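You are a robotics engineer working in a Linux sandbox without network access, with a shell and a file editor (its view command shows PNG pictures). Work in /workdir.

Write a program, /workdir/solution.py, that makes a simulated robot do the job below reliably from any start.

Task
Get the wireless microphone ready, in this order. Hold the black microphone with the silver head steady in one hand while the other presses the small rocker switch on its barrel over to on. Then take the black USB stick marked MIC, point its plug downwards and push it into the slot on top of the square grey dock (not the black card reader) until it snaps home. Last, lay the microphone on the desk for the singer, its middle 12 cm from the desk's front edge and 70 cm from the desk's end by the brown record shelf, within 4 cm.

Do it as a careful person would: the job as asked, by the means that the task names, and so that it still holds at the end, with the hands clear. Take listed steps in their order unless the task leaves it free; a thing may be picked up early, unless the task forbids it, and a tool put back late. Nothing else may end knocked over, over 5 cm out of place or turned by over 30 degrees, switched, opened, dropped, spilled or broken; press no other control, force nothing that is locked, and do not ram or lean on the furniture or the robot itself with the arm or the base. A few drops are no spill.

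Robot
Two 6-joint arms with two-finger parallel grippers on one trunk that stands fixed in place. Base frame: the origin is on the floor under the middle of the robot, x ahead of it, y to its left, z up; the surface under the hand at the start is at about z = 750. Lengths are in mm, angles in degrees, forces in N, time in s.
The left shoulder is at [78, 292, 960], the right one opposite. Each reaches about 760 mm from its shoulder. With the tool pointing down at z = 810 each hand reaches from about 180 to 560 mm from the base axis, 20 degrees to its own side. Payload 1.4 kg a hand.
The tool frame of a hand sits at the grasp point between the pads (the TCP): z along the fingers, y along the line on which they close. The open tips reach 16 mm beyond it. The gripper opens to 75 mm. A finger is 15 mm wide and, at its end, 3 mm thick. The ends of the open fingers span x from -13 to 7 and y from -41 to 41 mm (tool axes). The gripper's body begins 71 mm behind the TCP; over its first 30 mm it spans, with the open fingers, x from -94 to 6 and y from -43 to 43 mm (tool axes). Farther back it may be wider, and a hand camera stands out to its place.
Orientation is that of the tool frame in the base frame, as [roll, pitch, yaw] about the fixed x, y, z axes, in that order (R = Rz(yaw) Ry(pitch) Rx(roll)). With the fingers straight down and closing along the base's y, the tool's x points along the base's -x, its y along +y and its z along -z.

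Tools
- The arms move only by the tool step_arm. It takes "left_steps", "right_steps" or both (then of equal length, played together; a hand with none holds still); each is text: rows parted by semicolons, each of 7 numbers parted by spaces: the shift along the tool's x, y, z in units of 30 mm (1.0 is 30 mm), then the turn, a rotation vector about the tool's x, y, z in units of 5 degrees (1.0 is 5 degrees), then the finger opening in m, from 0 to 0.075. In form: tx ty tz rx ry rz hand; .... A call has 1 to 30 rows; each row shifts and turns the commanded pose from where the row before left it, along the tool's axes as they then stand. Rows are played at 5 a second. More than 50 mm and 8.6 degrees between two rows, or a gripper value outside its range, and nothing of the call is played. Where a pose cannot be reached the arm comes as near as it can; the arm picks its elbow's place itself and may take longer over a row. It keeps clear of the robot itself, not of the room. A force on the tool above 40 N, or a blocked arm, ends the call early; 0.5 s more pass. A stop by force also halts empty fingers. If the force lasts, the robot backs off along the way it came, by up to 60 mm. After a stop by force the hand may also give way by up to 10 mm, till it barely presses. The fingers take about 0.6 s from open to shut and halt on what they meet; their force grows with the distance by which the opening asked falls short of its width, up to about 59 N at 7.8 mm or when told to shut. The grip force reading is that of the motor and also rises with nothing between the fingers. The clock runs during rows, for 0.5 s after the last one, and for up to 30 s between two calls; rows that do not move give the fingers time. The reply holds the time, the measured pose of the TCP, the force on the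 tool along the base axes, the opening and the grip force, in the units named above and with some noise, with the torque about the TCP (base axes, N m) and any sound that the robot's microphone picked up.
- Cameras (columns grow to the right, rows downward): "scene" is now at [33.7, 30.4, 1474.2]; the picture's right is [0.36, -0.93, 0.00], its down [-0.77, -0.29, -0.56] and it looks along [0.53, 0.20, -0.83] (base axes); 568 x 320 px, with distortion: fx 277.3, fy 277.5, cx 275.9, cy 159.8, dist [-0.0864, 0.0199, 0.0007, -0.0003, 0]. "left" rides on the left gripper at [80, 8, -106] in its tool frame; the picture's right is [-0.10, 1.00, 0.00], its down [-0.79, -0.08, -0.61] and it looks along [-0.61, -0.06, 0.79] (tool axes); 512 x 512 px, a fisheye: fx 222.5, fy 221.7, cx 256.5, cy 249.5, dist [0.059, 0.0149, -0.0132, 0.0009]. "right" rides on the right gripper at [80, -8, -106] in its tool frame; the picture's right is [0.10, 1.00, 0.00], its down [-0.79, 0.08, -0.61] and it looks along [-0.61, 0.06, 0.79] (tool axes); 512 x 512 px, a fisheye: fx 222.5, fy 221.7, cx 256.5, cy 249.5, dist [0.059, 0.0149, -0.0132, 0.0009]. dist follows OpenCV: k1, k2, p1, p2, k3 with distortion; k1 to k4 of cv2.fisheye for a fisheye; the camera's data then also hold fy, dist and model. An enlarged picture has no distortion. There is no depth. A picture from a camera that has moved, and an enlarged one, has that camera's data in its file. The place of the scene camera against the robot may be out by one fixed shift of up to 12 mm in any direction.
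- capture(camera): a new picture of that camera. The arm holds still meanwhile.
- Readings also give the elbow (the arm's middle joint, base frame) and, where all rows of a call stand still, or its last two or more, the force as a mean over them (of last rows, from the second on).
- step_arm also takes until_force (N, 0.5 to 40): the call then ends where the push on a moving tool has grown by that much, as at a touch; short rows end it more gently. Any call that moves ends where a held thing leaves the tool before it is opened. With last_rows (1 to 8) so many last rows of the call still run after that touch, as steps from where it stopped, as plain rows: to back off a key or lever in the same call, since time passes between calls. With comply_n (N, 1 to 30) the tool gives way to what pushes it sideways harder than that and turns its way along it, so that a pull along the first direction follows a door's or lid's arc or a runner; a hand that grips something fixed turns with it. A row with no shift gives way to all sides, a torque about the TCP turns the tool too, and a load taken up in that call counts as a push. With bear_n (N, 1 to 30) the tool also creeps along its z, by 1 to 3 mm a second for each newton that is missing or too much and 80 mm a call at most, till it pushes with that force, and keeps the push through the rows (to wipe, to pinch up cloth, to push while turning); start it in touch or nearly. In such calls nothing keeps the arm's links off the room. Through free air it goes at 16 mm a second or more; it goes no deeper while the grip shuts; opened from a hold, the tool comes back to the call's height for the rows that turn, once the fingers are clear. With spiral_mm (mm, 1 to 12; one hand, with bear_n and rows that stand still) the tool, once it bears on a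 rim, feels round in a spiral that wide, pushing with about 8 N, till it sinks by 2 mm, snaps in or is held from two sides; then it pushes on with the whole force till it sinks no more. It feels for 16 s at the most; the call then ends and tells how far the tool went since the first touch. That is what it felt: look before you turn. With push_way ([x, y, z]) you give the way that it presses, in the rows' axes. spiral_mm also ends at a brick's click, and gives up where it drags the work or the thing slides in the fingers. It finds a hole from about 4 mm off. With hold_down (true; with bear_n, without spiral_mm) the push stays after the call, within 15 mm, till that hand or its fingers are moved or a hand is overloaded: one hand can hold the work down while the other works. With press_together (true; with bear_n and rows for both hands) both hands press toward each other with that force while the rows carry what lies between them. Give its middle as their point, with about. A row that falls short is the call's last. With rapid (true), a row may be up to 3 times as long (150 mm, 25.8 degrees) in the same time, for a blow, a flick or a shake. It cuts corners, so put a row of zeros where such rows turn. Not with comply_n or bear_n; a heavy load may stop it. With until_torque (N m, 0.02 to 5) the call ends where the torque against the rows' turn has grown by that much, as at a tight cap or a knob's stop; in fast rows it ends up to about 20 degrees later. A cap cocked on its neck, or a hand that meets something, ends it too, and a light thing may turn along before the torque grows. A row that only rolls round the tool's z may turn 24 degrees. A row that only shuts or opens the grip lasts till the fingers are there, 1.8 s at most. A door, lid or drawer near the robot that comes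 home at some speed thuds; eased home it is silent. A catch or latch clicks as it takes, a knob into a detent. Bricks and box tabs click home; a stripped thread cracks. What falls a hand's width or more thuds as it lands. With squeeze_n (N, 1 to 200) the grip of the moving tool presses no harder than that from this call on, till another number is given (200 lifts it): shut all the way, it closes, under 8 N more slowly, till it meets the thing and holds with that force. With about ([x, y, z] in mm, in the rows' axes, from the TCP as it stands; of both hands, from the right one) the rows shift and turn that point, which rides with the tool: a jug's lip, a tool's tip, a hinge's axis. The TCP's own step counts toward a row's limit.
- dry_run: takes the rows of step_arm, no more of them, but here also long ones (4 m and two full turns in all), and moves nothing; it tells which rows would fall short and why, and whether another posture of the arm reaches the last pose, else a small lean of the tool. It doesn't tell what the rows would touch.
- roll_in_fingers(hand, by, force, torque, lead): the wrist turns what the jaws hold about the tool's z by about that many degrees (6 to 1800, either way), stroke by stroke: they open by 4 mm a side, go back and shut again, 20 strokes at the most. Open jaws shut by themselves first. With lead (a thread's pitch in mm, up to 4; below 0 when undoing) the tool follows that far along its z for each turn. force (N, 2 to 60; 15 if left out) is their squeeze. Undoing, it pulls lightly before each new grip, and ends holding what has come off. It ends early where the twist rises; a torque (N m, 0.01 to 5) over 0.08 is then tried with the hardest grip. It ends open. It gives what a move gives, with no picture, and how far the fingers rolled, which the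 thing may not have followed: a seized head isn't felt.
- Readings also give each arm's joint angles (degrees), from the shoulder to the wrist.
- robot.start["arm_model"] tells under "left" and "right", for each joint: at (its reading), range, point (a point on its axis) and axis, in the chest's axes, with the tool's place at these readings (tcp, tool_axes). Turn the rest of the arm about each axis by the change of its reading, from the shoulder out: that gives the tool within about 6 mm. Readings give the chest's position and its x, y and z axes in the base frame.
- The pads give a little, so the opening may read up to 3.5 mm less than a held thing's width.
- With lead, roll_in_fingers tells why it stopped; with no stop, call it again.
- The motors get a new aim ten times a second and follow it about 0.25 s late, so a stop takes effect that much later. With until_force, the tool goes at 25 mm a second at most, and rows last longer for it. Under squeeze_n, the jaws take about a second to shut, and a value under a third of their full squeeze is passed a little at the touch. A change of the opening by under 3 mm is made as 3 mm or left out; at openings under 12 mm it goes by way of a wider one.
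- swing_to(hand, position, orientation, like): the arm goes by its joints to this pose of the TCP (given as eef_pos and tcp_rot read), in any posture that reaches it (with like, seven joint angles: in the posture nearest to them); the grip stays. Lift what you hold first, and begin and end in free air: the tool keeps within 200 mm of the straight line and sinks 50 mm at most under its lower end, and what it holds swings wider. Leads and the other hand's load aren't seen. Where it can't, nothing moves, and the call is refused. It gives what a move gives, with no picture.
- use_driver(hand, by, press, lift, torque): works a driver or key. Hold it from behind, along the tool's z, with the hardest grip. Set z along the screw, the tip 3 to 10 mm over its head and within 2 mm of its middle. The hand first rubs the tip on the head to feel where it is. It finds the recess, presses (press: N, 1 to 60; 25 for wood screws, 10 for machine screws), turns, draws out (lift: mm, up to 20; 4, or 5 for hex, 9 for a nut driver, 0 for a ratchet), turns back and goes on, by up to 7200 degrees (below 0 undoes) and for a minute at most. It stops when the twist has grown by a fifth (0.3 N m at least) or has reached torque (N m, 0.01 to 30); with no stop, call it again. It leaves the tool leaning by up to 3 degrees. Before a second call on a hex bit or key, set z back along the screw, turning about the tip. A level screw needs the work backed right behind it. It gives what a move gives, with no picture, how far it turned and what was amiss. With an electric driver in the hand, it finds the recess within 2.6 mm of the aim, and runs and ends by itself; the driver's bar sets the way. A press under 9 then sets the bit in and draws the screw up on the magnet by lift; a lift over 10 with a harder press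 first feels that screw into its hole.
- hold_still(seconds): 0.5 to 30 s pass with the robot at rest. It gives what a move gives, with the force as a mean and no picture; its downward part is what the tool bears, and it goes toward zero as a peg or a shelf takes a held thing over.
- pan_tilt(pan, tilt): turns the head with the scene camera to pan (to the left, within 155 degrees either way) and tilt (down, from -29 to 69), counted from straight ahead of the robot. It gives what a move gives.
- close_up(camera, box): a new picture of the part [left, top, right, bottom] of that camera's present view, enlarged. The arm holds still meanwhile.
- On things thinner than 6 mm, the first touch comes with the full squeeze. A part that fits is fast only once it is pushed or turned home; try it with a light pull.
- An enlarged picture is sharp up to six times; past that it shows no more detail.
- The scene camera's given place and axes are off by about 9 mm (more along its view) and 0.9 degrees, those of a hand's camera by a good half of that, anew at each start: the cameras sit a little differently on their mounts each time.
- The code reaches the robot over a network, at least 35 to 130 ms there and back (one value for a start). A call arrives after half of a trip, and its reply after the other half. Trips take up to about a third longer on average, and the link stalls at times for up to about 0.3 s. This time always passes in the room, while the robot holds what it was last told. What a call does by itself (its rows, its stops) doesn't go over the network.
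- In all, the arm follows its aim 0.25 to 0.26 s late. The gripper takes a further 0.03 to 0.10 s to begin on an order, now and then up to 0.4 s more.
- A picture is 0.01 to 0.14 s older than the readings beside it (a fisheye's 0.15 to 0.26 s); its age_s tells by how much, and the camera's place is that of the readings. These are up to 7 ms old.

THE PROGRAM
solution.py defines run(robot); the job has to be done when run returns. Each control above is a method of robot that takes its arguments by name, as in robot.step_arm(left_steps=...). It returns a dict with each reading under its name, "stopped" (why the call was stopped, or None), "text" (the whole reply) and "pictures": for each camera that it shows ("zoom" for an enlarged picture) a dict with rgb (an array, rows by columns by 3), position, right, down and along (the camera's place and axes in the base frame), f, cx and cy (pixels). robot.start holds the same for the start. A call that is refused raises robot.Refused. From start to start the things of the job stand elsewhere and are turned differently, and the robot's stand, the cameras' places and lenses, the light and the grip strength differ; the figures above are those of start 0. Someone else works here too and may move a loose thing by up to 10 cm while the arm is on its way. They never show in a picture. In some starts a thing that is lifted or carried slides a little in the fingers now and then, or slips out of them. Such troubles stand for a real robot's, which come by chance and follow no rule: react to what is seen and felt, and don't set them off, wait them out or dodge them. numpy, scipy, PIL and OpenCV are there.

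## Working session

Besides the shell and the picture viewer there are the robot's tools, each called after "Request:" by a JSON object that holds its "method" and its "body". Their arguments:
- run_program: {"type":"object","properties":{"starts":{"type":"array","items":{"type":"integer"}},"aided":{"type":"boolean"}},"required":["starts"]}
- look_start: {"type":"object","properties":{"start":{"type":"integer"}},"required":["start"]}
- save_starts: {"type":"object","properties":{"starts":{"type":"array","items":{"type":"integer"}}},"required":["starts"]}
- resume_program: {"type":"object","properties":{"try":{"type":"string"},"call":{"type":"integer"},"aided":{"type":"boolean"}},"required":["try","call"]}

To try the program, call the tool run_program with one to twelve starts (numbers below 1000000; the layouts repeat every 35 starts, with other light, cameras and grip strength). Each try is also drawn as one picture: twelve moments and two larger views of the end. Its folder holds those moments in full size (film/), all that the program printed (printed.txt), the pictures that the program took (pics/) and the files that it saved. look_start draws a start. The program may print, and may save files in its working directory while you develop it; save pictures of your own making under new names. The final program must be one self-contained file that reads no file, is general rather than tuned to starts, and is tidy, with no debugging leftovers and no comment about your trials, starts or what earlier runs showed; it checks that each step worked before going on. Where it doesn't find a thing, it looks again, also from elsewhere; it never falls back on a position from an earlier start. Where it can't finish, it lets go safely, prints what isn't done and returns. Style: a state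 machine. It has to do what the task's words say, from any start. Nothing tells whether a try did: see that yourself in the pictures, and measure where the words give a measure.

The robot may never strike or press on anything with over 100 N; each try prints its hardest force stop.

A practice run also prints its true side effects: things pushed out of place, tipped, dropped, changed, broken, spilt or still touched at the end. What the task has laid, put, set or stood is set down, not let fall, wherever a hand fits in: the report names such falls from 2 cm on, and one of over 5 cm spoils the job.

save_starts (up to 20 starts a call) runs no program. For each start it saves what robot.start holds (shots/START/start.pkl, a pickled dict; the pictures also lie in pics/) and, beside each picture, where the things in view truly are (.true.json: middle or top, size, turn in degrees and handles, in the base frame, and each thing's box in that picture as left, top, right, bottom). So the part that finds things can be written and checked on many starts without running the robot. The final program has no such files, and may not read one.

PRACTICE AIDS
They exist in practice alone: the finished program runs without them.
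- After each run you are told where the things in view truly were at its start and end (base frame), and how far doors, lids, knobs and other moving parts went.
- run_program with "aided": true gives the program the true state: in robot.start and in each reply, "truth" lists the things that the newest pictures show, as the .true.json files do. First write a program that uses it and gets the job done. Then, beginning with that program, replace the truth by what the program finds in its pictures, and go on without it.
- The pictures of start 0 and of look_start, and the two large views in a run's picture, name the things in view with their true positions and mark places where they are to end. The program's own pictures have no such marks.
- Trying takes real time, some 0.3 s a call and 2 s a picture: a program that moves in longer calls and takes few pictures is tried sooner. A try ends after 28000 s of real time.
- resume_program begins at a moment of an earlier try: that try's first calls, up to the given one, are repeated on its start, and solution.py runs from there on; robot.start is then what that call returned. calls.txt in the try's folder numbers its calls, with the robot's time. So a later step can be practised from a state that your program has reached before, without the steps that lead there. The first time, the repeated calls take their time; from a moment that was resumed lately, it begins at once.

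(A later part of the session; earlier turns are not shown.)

View /workdir/dev/v.png

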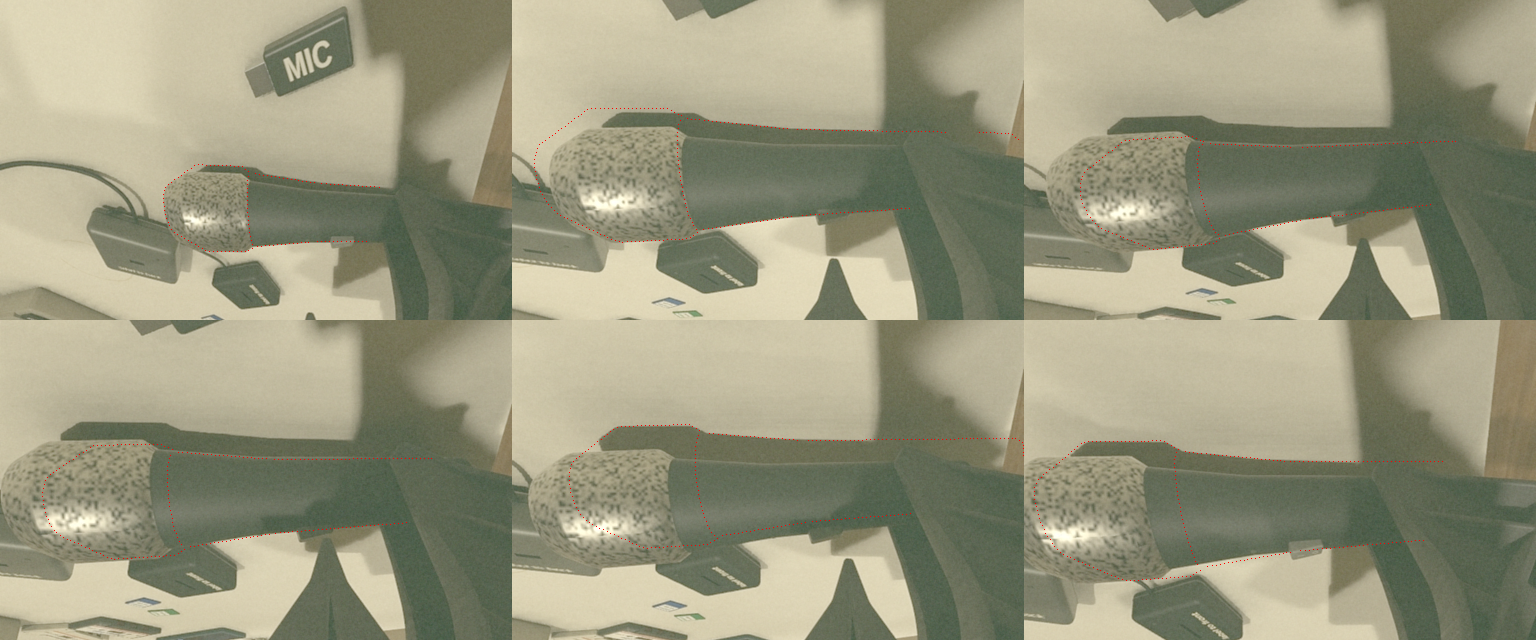

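```bash
cd /workdir && wc -l src/*.py && cat src/p1_geometry.py
```

```text
  159 src/p1_geometry.py
  200 src/p2_vision.py
  201 src/p3_things.py
  250 src/p4_arm.py
  140 src/p5_plans.py
  248 src/p6_job.py
 1198 total
import cv2
import numpy as np
from scipy.spatial.distance import cdist
from scipy.spatial.transform import Rotation

DESK = 750.0
AHEAD, LEFT, UP = np.eye(3)


# ---------------------------------------------------------------- geometry

def unit(v):
    return v / np.linalg.norm(v, axis=-1, keepdims=True)


def heading(degrees):
    return np.array([np.cos(np.radians(degrees)), np.sin(np.radians(degrees)), 0.0])


def bearing(v):
    return np.degrees(np.arctan2(v[1], v[0]))


def turn(vector):
    return Rotation.from_rotvec(vector, degrees=True).as_matrix()


class Pose:
    """A rigid transform: place p (mm) and axes R (columns)."""

    def __init__(self, p=(0, 0, 0), R=np.eye(3)):
        self.p, self.R = np.array(p, float), np.array(R, float)

    def __matmul__(self, other):
        if isinstance(other, Pose):
            return Pose(self.p + self.R @ other.p, self.R @ other.R)
        return np.asarray(other, float) @ self.R.T + self.p

    def inv(self):
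        return Pose(-self.R.T @ self.p, self.R.T)

    def moved(self, shift, by=None):
        """Shifted, and turned about its own origin (base axes; mm, degrees)."""
        return Pose(self.p + shift, self.R if by is None else turn(by) @ self.R)

    def way_to(self, other):
        """The shift and turn that lead to the other pose."""
        return other.p - self.p, Rotation.from_matrix(other.R @ self.R.T).as_rotvec(degrees=True)

    def gap_to(self, other):
        return tuple(np.linalg.norm(part) for part in self.way_to(other))

    def line_to(self, other, mm=30.0, degrees=6.0):
        """Even steps that end at the other pose."""
        shift, by = self.way_to(other)
        count = int(max(np.linalg.norm(shift) / mm, np.linalg.norm(by) / degrees)) + 1
        return [self.moved(shift * k / count, by * k / count) for k in range(1, count + 1)]


def flat(place, yaw):
    return Pose(place, turn(yaw * UP))


def leaning(way, side, lean, point, place):
    """A tool that points along way, leant toward side (its camera's side), with one of its points at a place."""
    c, s = np.cos(np.radians(lean)), np.sin(np.radians(lean))
    x, z = side * c + way * s, way * c - side * s
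    R = np.column_stack([x, np.cross(z, x), z])
    return Pose(place - R @ point, R)


# ---------------------------------------------------------------- the arms' build

SHOULDERS = {"left": np.array([60.0, 300.0, 960.0]), "right": np.array([60.0, -300.0, 960.0])}
JOINT_LOW, JOINT_HIGH = np.array([-148, -88, 12, -88, -88, -118]), np.array([173, 118, 175, 88, 88, 118])
UPPER_ARM, FOREARM, FOREARM_BEND, WRIST_LINK = 264.0, np.hypot(245, 60), np.arctan2(60, 245), 74.1
STIFFNESS = np.array([80, 80, 80, 10, 10, 10]) * 1000 * np.radians(1) ** 2  # N mm for each square degree
FRICTION = np.array([0.12, 0.75, 0.25, 0.2, 0.2, 0.3])  # degrees that a joint trails before it moves
WRIST = np.array([-44.0, 0.0, -166.3])
TIP, HEEL, LENS = np.array([1.0, 0.0, 16.0]), np.array([-10.8, 0.0, 16.8]), np.array([80.0, 0.0, -106.0])


def joints_for(side, tool):
    """Joint angles for a tool pose, or None out of reach."""
    x, z, wrist = tool.R[:, 0], tool.R[:, 2], tool @ WRIST - SHOULDERS[side]
    out = heading(bearing(wrist))
    across = np.array([-out[1], out[0], 0.0])
    pitch = np.arctan2(z[2], z @ out)
    far, high = wrist @ out - 20 - WRIST_LINK * np.cos(pitch), wrist[2] - WRIST_LINK * np.sin(pitch)
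    span = np.hypot(far, high)
    if not 60 < span < UPPER_ARM + FOREARM:
        return None
    upper = np.arctan2(high, far) + np.arccos((UPPER_ARM ** 2 + span ** 2 - FOREARM ** 2) / (2 * UPPER_ARM * span))
    elbow = np.arccos((span ** 2 - UPPER_ARM ** 2 - FOREARM ** 2) / (2 * UPPER_ARM * FOREARM)) + FOREARM_BEND
    bend = (upper - elbow - pitch + np.pi) % (2 * np.pi) - np.pi
    roll = np.arctan2(x @ across, tool.R[:, 1] @ across)
    return np.degrees([np.arctan2(out[1], out[0]), np.pi / 2 - upper, elbow, bend, np.arcsin(z @ across), roll])


def tool_at(side, joints):
    """The tool pose for joint angles."""
    swing, lift, elbow, bend, yaw, roll = joints
    pose = flat(SHOULDERS[side], swing) @ Pose(20 * AHEAD, turn(lift * LEFT))
    pose = pose @ Pose(UPPER_ARM * UP, turn(elbow * LEFT)) @ Pose((-60, 0, 245), turn(bend * LEFT))
    return pose @ Pose(WRIST_LINK * UP, turn(-yaw * AHEAD) @ turn(roll * UP)) @ Pose(-WRIST)


def levers(side, joints, point):
    """How far a point of the tool goes for a degree of each joint."""
    place = tool_at(side, joints) @ point
    return np.array([(tool_at(side, joints + nudge) @ point - place) / 0.01 for nudge in 0.01 * np.eye(6)])


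def slack(side, *tools):
    """How many degrees the nearest joint stays from its end in these poses, with 3 mm of spare reach as one degree."""
    least = 90.0
    for tool in tools:
        joints = joints_for(side, tool)
        if joints is None:
            return -90.0
        spare = (UPPER_ARM + FOREARM) * (1 - np.cos((np.radians(joints[2]) - FOREARM_BEND) / 2))
        least = min(least, (joints - JOINT_LOW).min(), (JOINT_HIGH - joints).min(), spare / 3)
    return least


class Balls:
    """A body as a set of spheres, for clearances."""

    def __init__(self, centres=np.zeros((0, 3)), radii=np.zeros(0)):
        self.centres, self.radii = centres, radii

    @staticmethod
    def along(*chains):
        """From chains (first ball, last ball, count), each ball as x, y, z, radius."""
        rows = np.vstack([np.linspace(first, last, count) for first, last, count in chains])
        return Balls(rows[:, :3], rows[:, 3])

    def at(self, pose):
        return Balls(pose @ self.centres, self.radii)

    def __add__(self, other):
        return Balls(np.vstack([self.centres, other.centres]), np.append(self.radii, other.radii))

    def gap(self, other):
        return (cdist(self.centres, other.centres) - self.radii[:, None] - other.radii).min(initial=999.0)

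    def height(self):
        return (self.centres[:, 2] - self.radii).min() - DESK


def hand_body(opening):
    """The gripper with its camera and wrist, without the last 25 mm of the fingers."""
    chains = [((-44, 0, -105, 42), (-44, 0, -150, 34), 3), ((-44, 0, -180, 52), (-44, 0, -200, 52), 2),
              ((-10, 0, -115, 7), (70, 0, -115, 7), 8), ((88, -8, -116, 18), (88, 8, -116, 18), 2)]
    for sign in (-1, 1):
        near, far = sign * (opening / 2 + 4), sign * (opening / 2 + 13)
        chains += [((-4, near, -10, 5), (-7, far, -66, 14), 6), ((-26, near, -10, 5), (-68, far, -64, 13), 7),
                   ((-7, far, -70, 14), (-82, far, -70, 14), 6), ((-7, sign * 31, -80, 14), (-82, sign * 31, -80, 14), 6)]
    return Balls.along(*chains)
```

```bash
cd /workdir && cat src/p2_vision.py && cat src/p3_things.py
```

```text
# ---------------------------------------------------------------- fitting shapes to pictures

class View:
    """A picture with its camera, whose given place is corrected by a pose."""

    def __init__(self, picture, correction=Pose()):
        self.rgb = picture["rgb"]
        self.eye = correction @ picture["position"]
        self.axes = np.array([picture["right"], picture["down"], picture["along"]], float) @ correction.R.T
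        self.focal = np.array([picture["f"], picture.get("fy", picture["f"])])
        self.centre = np.array([picture["cx"], picture["cy"]])
        self.model, self.dist = picture.get("model"), picture.get("dist")
        self.grey = self.rgb.astype(np.float32).mean(axis=2)
        self.level = cv2.GaussianBlur(np.sqrt(self.grey + 4), (0, 0), 0.8)

    def project(self, points):
        q = (np.asarray(points, float) - self.eye) @ self.axes.T
        r = np.maximum(np.hypot(q[..., 0], q[..., 1]), 1e-9)
        if self.model == "fisheye":
            t = np.arctan2(r, q[..., 2])
            bent = t * np.polyval([*self.dist[::-1], 1], t * t)
        else:
            bent = r / np.maximum(q[..., 2], 1e-3)
            if self.model:
                bent = bent * np.polyval([self.dist[1], self.dist[0], 1], bent * bent)
        return q[..., :2] * (bent / r)[..., None] * self.focal + self.centre

    def ray(self, uv):
        """The line of sight through a pixel of an enlarged picture."""
        return unit(np.append((uv - self.centre) / self.focal, 1.0) @ self.axes)

    def at_height(self, point, height):
        """Where the line of sight through a point meets that height."""
        return self.eye + (point - self.eye) * (height - self.eye[2]) / (point[2] - self.eye[2])

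    def sample(self, image, uv):
        uv = np.asarray(uv, np.float32)
        flat = uv.reshape(-1, uv.shape[-2], 2)
        out = cv2.remap(image, flat[..., 0], flat[..., 1], cv2.INTER_LINEAR, borderMode=cv2.BORDER_REPLICATE)
        return out.reshape(uv.shape[:-1] + image.shape[2:])

    def shows(self, uv, margin=2):
        size = np.array(self.grey.shape[::-1])
        return np.all((uv >= margin) & (uv <= size - 1 - margin), axis=-1)

    def pixels_per_mm(self, point):
        return self.focal[0] / max((point - self.eye) @ self.axes[2], 30.0)


def rounded_box(low, high, radius=0.0):
    """Points whose hull is a box with rounded edges."""
    low, high = np.array(low, float), np.array(high, float)
    a, b = np.meshgrid(np.radians(np.linspace(0, 90, 5)), np.radians(np.linspace(0, 90, 5)))
    octant = np.stack([np.cos(a) * np.cos(b), np.sin(a) * np.cos(b), np.sin(b)], -1).reshape(-1, 3)
    signs = np.array([[x, y, z] for x in (-1, 1) for y in (-1, 1) for z in (-1, 1)])
    reach = (high - low) / 2 - radius + radius * octant
    return np.unique(((low + high) / 2 + signs[:, None] * reach).reshape(-1, 3), axis=0)


def inside(uv, polygon, margin=0.0):
    """Which pixels lie in a convex polygon that has been widened by the margin."""
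    side = unit(np.roll(polygon, -1, 0) - polygon)
    gap = uv[:, None] - polygon
    return np.all(gap[..., 0] * side[:, 1] - gap[..., 1] * side[:, 0] < margin, axis=1)


def hull(view, points):
    uv = view.project(points)
    order = cv2.convexHull(uv.astype(np.float32), returnPoints=False)[:, 0]
    return order, uv[order]


def trace(points, uv, spacing):
    """Even samples along a closed line, with their outward normals in the picture."""
    points, uv = np.vstack([points, points[:1]]), np.vstack([uv, uv[:1]])
    step = np.diff(uv, axis=0)
    length = np.hypot(*step.T) + 1e-9
    run = np.concatenate([[0], np.cumsum(length)])
    at = np.arange(spacing / 2, run[-1], spacing)
    k = np.searchsorted(run, at) - 1
    part = ((at - run[k]) / length[k])[:, None]
    sense = np.sign(np.sum(uv[:-1, 0] * uv[1:, 1] - uv[1:, 0] * uv[:-1, 1]))
    normal = sense * step[k, ::-1] * [1, -1] / length[k, None]
    return points[k] * (1 - part) + points[k + 1] * part, normal


class Shape:
    """Convex solids and printed marks. Each has a tone: +1 darker than its surround, -1 lighter, 0 either."""

    def __init__(self, solids, marks=()):
        self.solids, self.marks = solids, marks

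    def edges(self, view, pose, spacing, covers=()):
        hulls = [hull(view, pose @ points) for points, _ in self.solids]
        found = []
        for i, ((points, tone), (order, uv)) in enumerate(zip(self.solids, hulls)):
            X, normal = trace(points[order], uv, spacing)
            at = view.project(pose @ X)
            free = np.ones(len(X), bool)
            for j, (_, other) in enumerate(hulls):
                if j != i:
                    free &= ~inside(at, other, 1.0)
            found.append((X[free], normal[free], np.full(free.sum(), tone), np.full(free.sum(), i)))
        for i, (line, outward, tone) in enumerate(self.marks, len(self.solids)):
            X, normal = trace(line, view.project(pose @ line), spacing)
            free = np.sum(unit(pose.inv() @ view.eye - X) * outward(X), axis=1) > 0.15
            found.append((X[free], normal[free], np.full(free.sum(), tone), np.full(free.sum(), i)))
        X, normal, tone, part = (np.concatenate(column) for column in zip(*found))
        at = view.project(pose @ X)
        free = np.ones(len(X), bool)
        for cover in covers:
            free &= ~inside(at, hull(view, cover)[1], 4.0)
        return X[free], normal[free], tone[free], part[free]


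def nearest_edges(view, uv, normal, tone, reach):
    """For each sample: how far along its normal the best edge lies, and how strong that is."""
    s = np.arange(-reach - 1.5, reach + 1.6, 0.5)
    profile = view.sample(view.level, uv[:, None] + s[:, None] * normal[:, None])
    slope = (profile[:, 4:] - profile[:, :-4]) / 2
    slope = np.where(tone[:, None] == 0, np.abs(slope), slope * tone[:, None])
    s, left, mid, right = s[3:-3], slope[:, :-2], slope[:, 1:-1], slope[:, 2:]
    merit = np.sqrt(np.maximum(mid, 0)) * np.exp(-0.5 * (s / reach) ** 2) * ((mid >= left) & (mid > right))
    rows, k = np.arange(len(uv)), merit.argmax(axis=1)
    left, mid, right = left[rows, k], mid[rows, k], right[rows, k]
    fine = 0.25 * (left - right) / np.minimum(left - 2 * mid + right, -1e-6)
    return s[k] + np.clip(fine, -0.5, 0.5), np.where(merit[rows, k] > 0, mid, 0)


def refine(view, shape, pose, guess, spread, covers=(), reaches=(2, 1.4, 1, 0.7, 0.5)):
    """Fits the shape's edges to the picture. spread: how far the guess may be off along and about its axes."""
    prior = np.kron(np.eye(2), guess.R.T) / np.array(spread, float)[:, None]
    for reach in np.maximum(2, np.array(reaches) * view.pixels_per_mm(pose.p)):
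        X, normal, tone, _ = shape.edges(view, pose, 4.0, covers)
        uv = view.project(pose @ X)
        X, uv, normal, tone = (column[view.shows(uv)] for column in (X, uv, normal, tone))
        if len(X) < 12:
            return pose, 0.0
        gap, strength = nearest_edges(view, uv, normal, tone, reach)
        slope = np.column_stack([
            np.sum((view.project(pose.moved(d[:3], d[3:]) @ X) - uv) * normal, axis=1) / 0.01
            for d in 0.01 * np.eye(6)])
        trust = np.clip(strength / 0.4, 0, 1)
        off, step = np.concatenate(guess.way_to(pose)), np.zeros(6)
        for width in (reach, reach / 2, reach / 3, reach / 4):
            weight = trust / (1 + ((gap - slope @ step) / width) ** 2) ** 2 / max(4.0, reach ** 2)
            system = slope.T @ (slope * weight[:, None]) + prior.T @ prior
            step = np.linalg.solve(system, slope.T @ (gap * weight) - prior.T @ prior @ off)
        pose = pose.moved(step[:3], step[3:])
    return pose, float(np.mean(np.clip(strength / 0.2, 0, 1) * (np.abs(gap - slope @ step) < 0.7 * reach)))


def search(view, shape, guesses, radius, keep=4, grain=1.2):
    """Slides each guess over the picture by up to radius (mm); gives the poses whose edges agree best."""
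    density = view.pixels_per_mm(np.mean([guess.p for guess in guesses], axis=0))
    scale = min(1.0, 1 / (grain * density))
    small = cv2.GaussianBlur(cv2.resize(view.level, None, fx=scale, fy=scale, interpolation=cv2.INTER_AREA), (0, 0), 1)
    down, right = np.gradient(small)
    r = int(radius * density * scale) + 1
    right, down = (np.pad(g / (np.hypot(right, down) + 0.25), 2 * r) for g in (right, down))
    found = []
    for guess in guesses:
        X, normal, tone, _ = shape.edges(view, guess, 2.5 / scale)
        corners = np.rint((view.project(guess @ X) + 0.5) * scale - 0.5).astype(int) + r
        total = np.zeros((2 * r + 1, 2 * r + 1), np.float32)
        for (u, v), (nu, nv), sign in zip(corners, normal.astype(np.float32), tone):
            if 0 <= u < right.shape[1] - 2 * r and 0 <= v < right.shape[0] - 2 * r:
                window = np.s_[v:v + 2 * r + 1, u:u + 2 * r + 1]
                agree = nu * right[window] + nv * down[window]
                total += np.abs(agree) if sign == 0 else agree if sign > 0 else -agree
        v, u = np.unravel_index(total.argmax(), total.shape)
        sight = view.ray(view.project(guess.p) + (np.array([u, v]) - r) / scale)
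        place = view.eye + sight * np.linalg.norm(guess.p - view.eye)
        found.append((total.max() / max(len(X), 1), Pose(place, guess.R)))
    return [pose for _, pose in sorted(found, key=lambda item: -item[0])[:keep]]


def locate(view, shape, guess, spread, radius, covers=(), tries=50):
    """The pose near the guess that fits the picture best, and the share of its edges that were found."""
    dice = np.random.default_rng(0)
    best, score = guess, -1.0
    for share, count in ((1.0, tries), (0.4, tries // 2)):
        draws = np.vstack([np.zeros(6), dice.uniform(-1.5, 1.5, (count, 6))]) * spread * share
        guesses = [best.moved(guess.R @ d[:3], guess.R @ d[3:]) for d in draws]
        for start in search(view, shape, guesses, radius, keep=3, grain=0.8):
            pose, fit = refine(view, shape, start, guess, spread, covers)
            if fit > score:
                best, score = pose, fit
        radius = min(radius, 5)
    return best, score


def recognise(view, shape, guesses, spread, radius):
    """The same from many guesses at a thing on the desk, whose height is known."""
    starts = search(view, shape, guesses, radius, keep=3)
    fits = [locate(view, shape, Pose(view.at_height(start.p, guesses[0].p[2]), start.R), spread, 4, tries=16)
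            for start in starts]
    return max(fits, key=lambda fit: fit[1])


# ---------------------------------------------------------------- the things

def lathe(*profile):
    """Points of a round body about the x axis, from (x, radius) pairs."""
    return np.array([(x, *r * heading(a)[:2]) for x, r in profile for a in range(0, 360, 10)])


def printed(corners, height, tone):
    return np.array([(x, y, height) for x, y in corners]), lambda points: UP, tone


def oblong(left, right, low, high):
    return [(left, low), (right, low), (right, high), (left, high)]


def arc(x, half_x, half_y, first, last):
    return [(x + half_x * heading(a)[0], half_y * heading(a)[1]) for a in np.linspace(first, last, 17)]


# The microphone: x runs to its head, z to its switch.
MIC = Shape([(lathe((-98, 13.2), (-97.3, 14.8), (-95.5, 15.6), (3, 17.8)), 1), (lathe((2, 17.8), (45, 22.1)), 1),
             (lathe((45, 22.6), (50, 25.5), (76.5, 25.5), (96, 14.5), (98, 10)), 1)],
            [(lathe((45, 22.1)), lambda points: unit(points * [0, 1, 1]), 0)])
MIC_BODY = Balls.along(((-84, 0, 0, 16), (40, 0, 0, 21), 10), ((62, 0, 0, 26), (74, 0, 0, 26), 2))
ROCKER = Shape([(rounded_box([-8.2, -4.5, 0.8], [8.2, 4.5, 5.2], 1.0), -1)],
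               [printed(arc(-3.7, 1.5, 1.5, 0, 340), 5.2, -1), printed(oblong(2.2, 5.2, -0.25, 0.25), 5.2, -1)])
SWITCH_OFF, SWITCH_ON = (Pose((-22, 0, 15.8), turn(angle * LEFT)) for angle in (-10, 10))
PRESS_POINT = np.array([5.0, 0.0, 5.2])

# The stick: x runs to its plug, z out of its label.
LETTER_M = [(5.5, 4.6), (3.7, 4.6), (3.7, -3.1), (1.7, 4.6), (0.2, 4.6), (-1.9, -3.1), (-1.9, 4.6), (-3.6, 4.6),
            (-3.6, -4.6), (-0.9, -4.6), (0.9, 2.1), (2.8, -4.6), (5.5, -4.6)]
LETTER_C = arc(-13, -4.75, 4.85, 32, 328) + arc(-13, -2.6, 3.05, 328, 32)
STICK = Shape([(rounded_box([-27, -9.5, -4.5], [15, 9.5, 4.5], 1.5), 1), (rounded_box([14, -6, -2.25], [27, 6, 2.25]), 1)],
              [printed(letter, 4.6, -1) for letter in (LETTER_M, oblong(-7.25, -5.35, -4.6, 4.6), LETTER_C)])
STICK_BODY = Balls.along(((-20, 0, 0, 10), (20, 0, 0, 10), 5))

# The dock: its origin is the slot, y runs to its back, away from the words "label to back".
WORDS = [oblong(left, right, -23.1, -19.5) for left, right in ((-19.4, -5.3), (-2.7, 2.8), (5.3, 19.2))]
DOCK = Shape([(rounded_box([-35, -35, -27.5], [35, 35, 0], 5.7), 1)],
             [printed(oblong(-6.4, 6.4, -2.6, 2.6), 0, 1)] + [printed(word, 0, -1) for word in WORDS])
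DOCK_LAMP = np.array([20.2, 17.5, 0.0])
DOCK_BODY = Balls.along(*[((-23, y, -13, 14), (23, y, -13, 14), 4) for y in (-23, -8, 8, 23)])


def mic_lying(place, yaw, roll=0.0):
    return flat((place[0], place[1], DESK + 21.5), yaw) @ Pose(R=turn(-4 * LEFT) @ turn(roll * AHEAD))


def stick_lying(place, yaw, roll=0):
    return flat((place[0], place[1], DESK + (9.5 if roll % 180 else 4.5)), yaw) @ Pose(R=turn(roll * AHEAD))


def roll_of(pose):
    return np.degrees(np.arctan2(pose.R[2, 1], pose.R[2, 2]))


def patch(view, pose, left, right, low, high, height):
    """The colours on an oblong of a thing."""
    x, y = np.meshgrid(np.linspace(left, right, 24), np.linspace(low, high, 8))
    points = np.stack([x, y, np.full_like(x, height)], axis=-1)
    return view.sample(view.rgb, view.project(pose @ points)).reshape(-1, 3).astype(float)


def is_lit(view, lamp):
    """Whether there is a spot within a few millimetres of this place that outshines its surround."""
    size = view.pixels_per_mm(lamp)
    u, v = np.meshgrid(*[np.linspace(-9, 9, 37)] * 2)
    glow = view.sample(cv2.GaussianBlur(view.grey, (0, 0), 0.3 * size), view.project(lamp) + size * np.stack([u, v], axis=-1))
    return glow[np.hypot(u, v) < 5].max() > max(170, 1.7 * np.median(glow))


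def find_switch(view, mic, covers=()):
    """The microphone's pose, rolled and slid to where its switch is lighter than the barrel, and by how much."""
    def lightness(pose, first, last):
        x, y = np.meshgrid(np.linspace(first, last, 8), np.linspace(-3.5, 3.5, 6))
        points = np.stack([x, y, np.full_like(x, 18.0)], axis=-1)
        return np.median(view.sample(view.level, view.project(pose @ points)))

    poses = [mic @ Pose(slide * AHEAD, turn(roll * AHEAD)) for roll in range(-180, 180, 4) for slide in range(-6, 7, 2)]
    poses = [pose for pose in poses if pose.R[:, 2] @ unit(view.eye - (pose @ SWITCH_OFF).p) > 0.15]
    contrasts = [lightness(pose, -29, -15) - max(lightness(pose, -43, -36), lightness(pose, -9, -2)) for pose in poses]
    return poses[np.argmax(contrasts)], max(contrasts)


def find_mic(view, place):
    """Only a black barrel with a lighter head counts."""
    guesses = [mic_lying(view.at_height(place, DESK + 21.5), yaw) for yaw in range(0, 360, 8)]
    mic, score = recognise(view, MIC, guesses, (20, 20, 20, 0.1, 1.5, 4), 70)
    mic = Pose(view.at_height(mic.p, DESK + 21.5), mic.R)
    barrel, head = (np.percentile(patch(view, mic, *span, -8, 8, 0), share) for span, share in (((-90, 30), 80), ((58, 88), 50)))
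    return mic, score if barrel < min(0.8 * head, 0.45 * np.percentile(view.grey, 70)) else 0.0


def find_stick(view, place):
    """Only a black stick counts, and only one with the right label unless that faces away."""
    best, score = None, 0.0
    for roll in (0, 180, 90, -90):
        guesses = [stick_lying(place, yaw, roll) for yaw in range(0, 360, 10)]
        stick, fit = recognise(view, STICK, guesses, (20, 20, 15, 1, 1, 5), 18) if abs(roll) != 90 else \
            recognise(view, STICK, guesses, (20, 15, 20, 1, 5, 1), 18)
        top = patch(view, flat(stick.p, bearing(stick.R[:, 0])), -24, 12, -3, 3, guesses[0].p[2] - DESK).max(axis=1)
        lettered = np.ptp(np.percentile(top, [15, 85])) > 0.2 * np.median(view.grey)
        if np.percentile(top, 15) < 0.42 * np.median(view.grey) and lettered == (roll == 0) and fit > score:
            best, score = stick_lying(view.at_height(stick.p, guesses[0].p[2]), bearing(stick.R[:, 0]), roll), fit
        if score > 0.75:
            break
    return best, score


def find_dock(view, place):
    """Only a box with words beside its slot counts, and not a black one."""
    guesses = [flat(view.at_height(place, DESK + 18) + 11 * UP, yaw) for yaw in range(0, 360, 10)]
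    dock, score = recognise(view, DOCK, guesses, (20, 20, 15, 8, 8, 5), 35)
    turned = [dock @ flat((0, 0, 0), yaw) for yaw in (0, 90, 180, 270)]
    dock = max(turned, key=lambda pose: np.ptp(np.percentile(patch(view, pose, -18, 18, -24, -19, 0).sum(axis=1), [20, 90])))
    dock, score = locate(view, DOCK, dock, (20, 20, 15, 8, 8, 5), 4)
    black = np.median(patch(view, dock, -20, 20, 6, 26, 0)) < 0.25 * np.percentile(view.grey, 70)
    height = DESK + 27.5 * dock.R[2, 2] + 33 * np.abs(dock.R[2, :2]).sum()
    return Pose(view.at_height(dock.p, height), dock.R), 0.0 if black else score


# ---------------------------------------------------------------- the desk, from the head's camera

def disc(mm, cell):
    return cv2.getStructuringElement(cv2.MORPH_ELLIPSE, (int(mm / cell) | 1,) * 2)


class Desk:
    """The desk's top as seen from above: its corner by the shelf, and what is dark on it."""

    CELL = 3.0

    def __init__(self, view):
        x, y = np.meshgrid(np.arange(100, 1300, self.CELL), np.arange(-700, 800, self.CELL), indexing="ij")
        self.grid = np.stack([x, y, np.full_like(x, DESK)], axis=-1)
        uv = view.project(self.grid)
        shown = view.shows(uv)
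        self.corner = self.find_corner(np.log(view.sample(view.grey, uv) + 25), shown)
        light = view.sample(view.rgb, uv).max(axis=2).astype(np.float32)
        bare = cv2.blur(cv2.morphologyEx(light, cv2.MORPH_CLOSE, np.ones((41, 41))), (9, 9))
        self.on_top = shown & (self.margin(self.grid) > 4)
        self.darkness = np.clip(1 - light / np.maximum(bare, 1), 0, 1) * self.on_top
        self.black = (light < 0.33 * np.percentile(light[self.on_top], 70)) & self.on_top

    def find_corner(self, level, shown):
        """The corner's frame: x runs along the front edge away from the shelf's end, y into the desk."""
        slope = np.stack(np.gradient(cv2.GaussianBlur(level, (0, 0), 1.2)), axis=-1)
        strong = shown & (np.hypot(slope[..., 0], slope[..., 1]) > 0.02)
        places, slope = self.grid[strong][:, :2], slope[strong]

        def brightest_step(angles, chosen):
            lines = []
            for angle in angles:
                normal = heading(angle)[:2]
                rise = slope[chosen] @ normal
                rise = np.clip(rise, 0, 0.2) * (rise > 0.95 * np.hypot(*slope[chosen].T))
                votes = np.convolve(np.bincount((places[chosen] @ normal + 2000).astype(int), rise, 4000), np.hanning(11), "same")
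                lines.append((votes.max(), angle, votes.argmax() - 1999.5))
            return max(lines)[1:]

        inward, front = brightest_step(np.arange(-80, 10, 0.5), np.hypot(*places.T) < 1000)
        depth = places @ heading(inward)[:2] - front
        along, end = brightest_step(np.arange(-3, 3.1, 0.5) + inward - 90, (depth > 10) & (depth < 350))
        corner = np.linalg.solve([heading(inward)[:2], heading(along)[:2]], [front, end])
        return flat((*corner, DESK), inward - 90)

    def margin(self, points):
        """How far points lie inside the front edge and the end."""
        return (self.corner.inv() @ points)[..., :2].min(axis=-1)

    def spots(self, length, width, count, grey=False):
        """The places within reach that look most like a black or grey oblong of that size."""
        near = np.s_[:250, 60:410]
        grid, likeness = self.grid[near], self.darkness[near]
        if grey:
            likeness = np.exp(-((likeness - 0.6) / 0.13) ** 2)
        u, v = np.mgrid[-36:37, -36:37] * self.CELL
        merit = np.zeros_like(likeness)
        for c, s, _ in map(heading, range(0, 180, 12)):
            beyond = np.maximum(np.abs(u * c + v * s) - length / 2, np.abs(v * c - u * s) - width / 2)
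            body, ring = beyond < 0, (beyond > 4) & (beyond < 16)
            merit = np.maximum(merit, cv2.filter2D(likeness, -1, np.float32(body / body.sum() - 0.7 * ring / ring.sum())))
        merit *= self.on_top[near]
        for _ in range(count):
            place = grid.reshape(-1, 3)[merit.argmax()]
            yield place
            merit[np.linalg.norm(grid - place, axis=-1) < length * 0.6] = 0

    def clutter(self, known):
        """Black things other than the known ones, as balls; wide ones count as taller."""
        found = Balls()
        for width, radius, stride in ((24, 13, 4), (130, 38, 10)):
            core = cv2.erode(cv2.morphologyEx(self.black.astype(np.uint8), cv2.MORPH_OPEN, disc(width, self.CELL)),
                             disc(1.5 * radius, self.CELL))
            centres = self.grid[::stride, ::stride][core[::stride, ::stride] > 0] + radius * UP
            centres = centres[(cdist(centres, known.centres) - known.radii).min(axis=1) > 16]
            found += Balls(centres, np.full(len(centres), radius))
        return found
```

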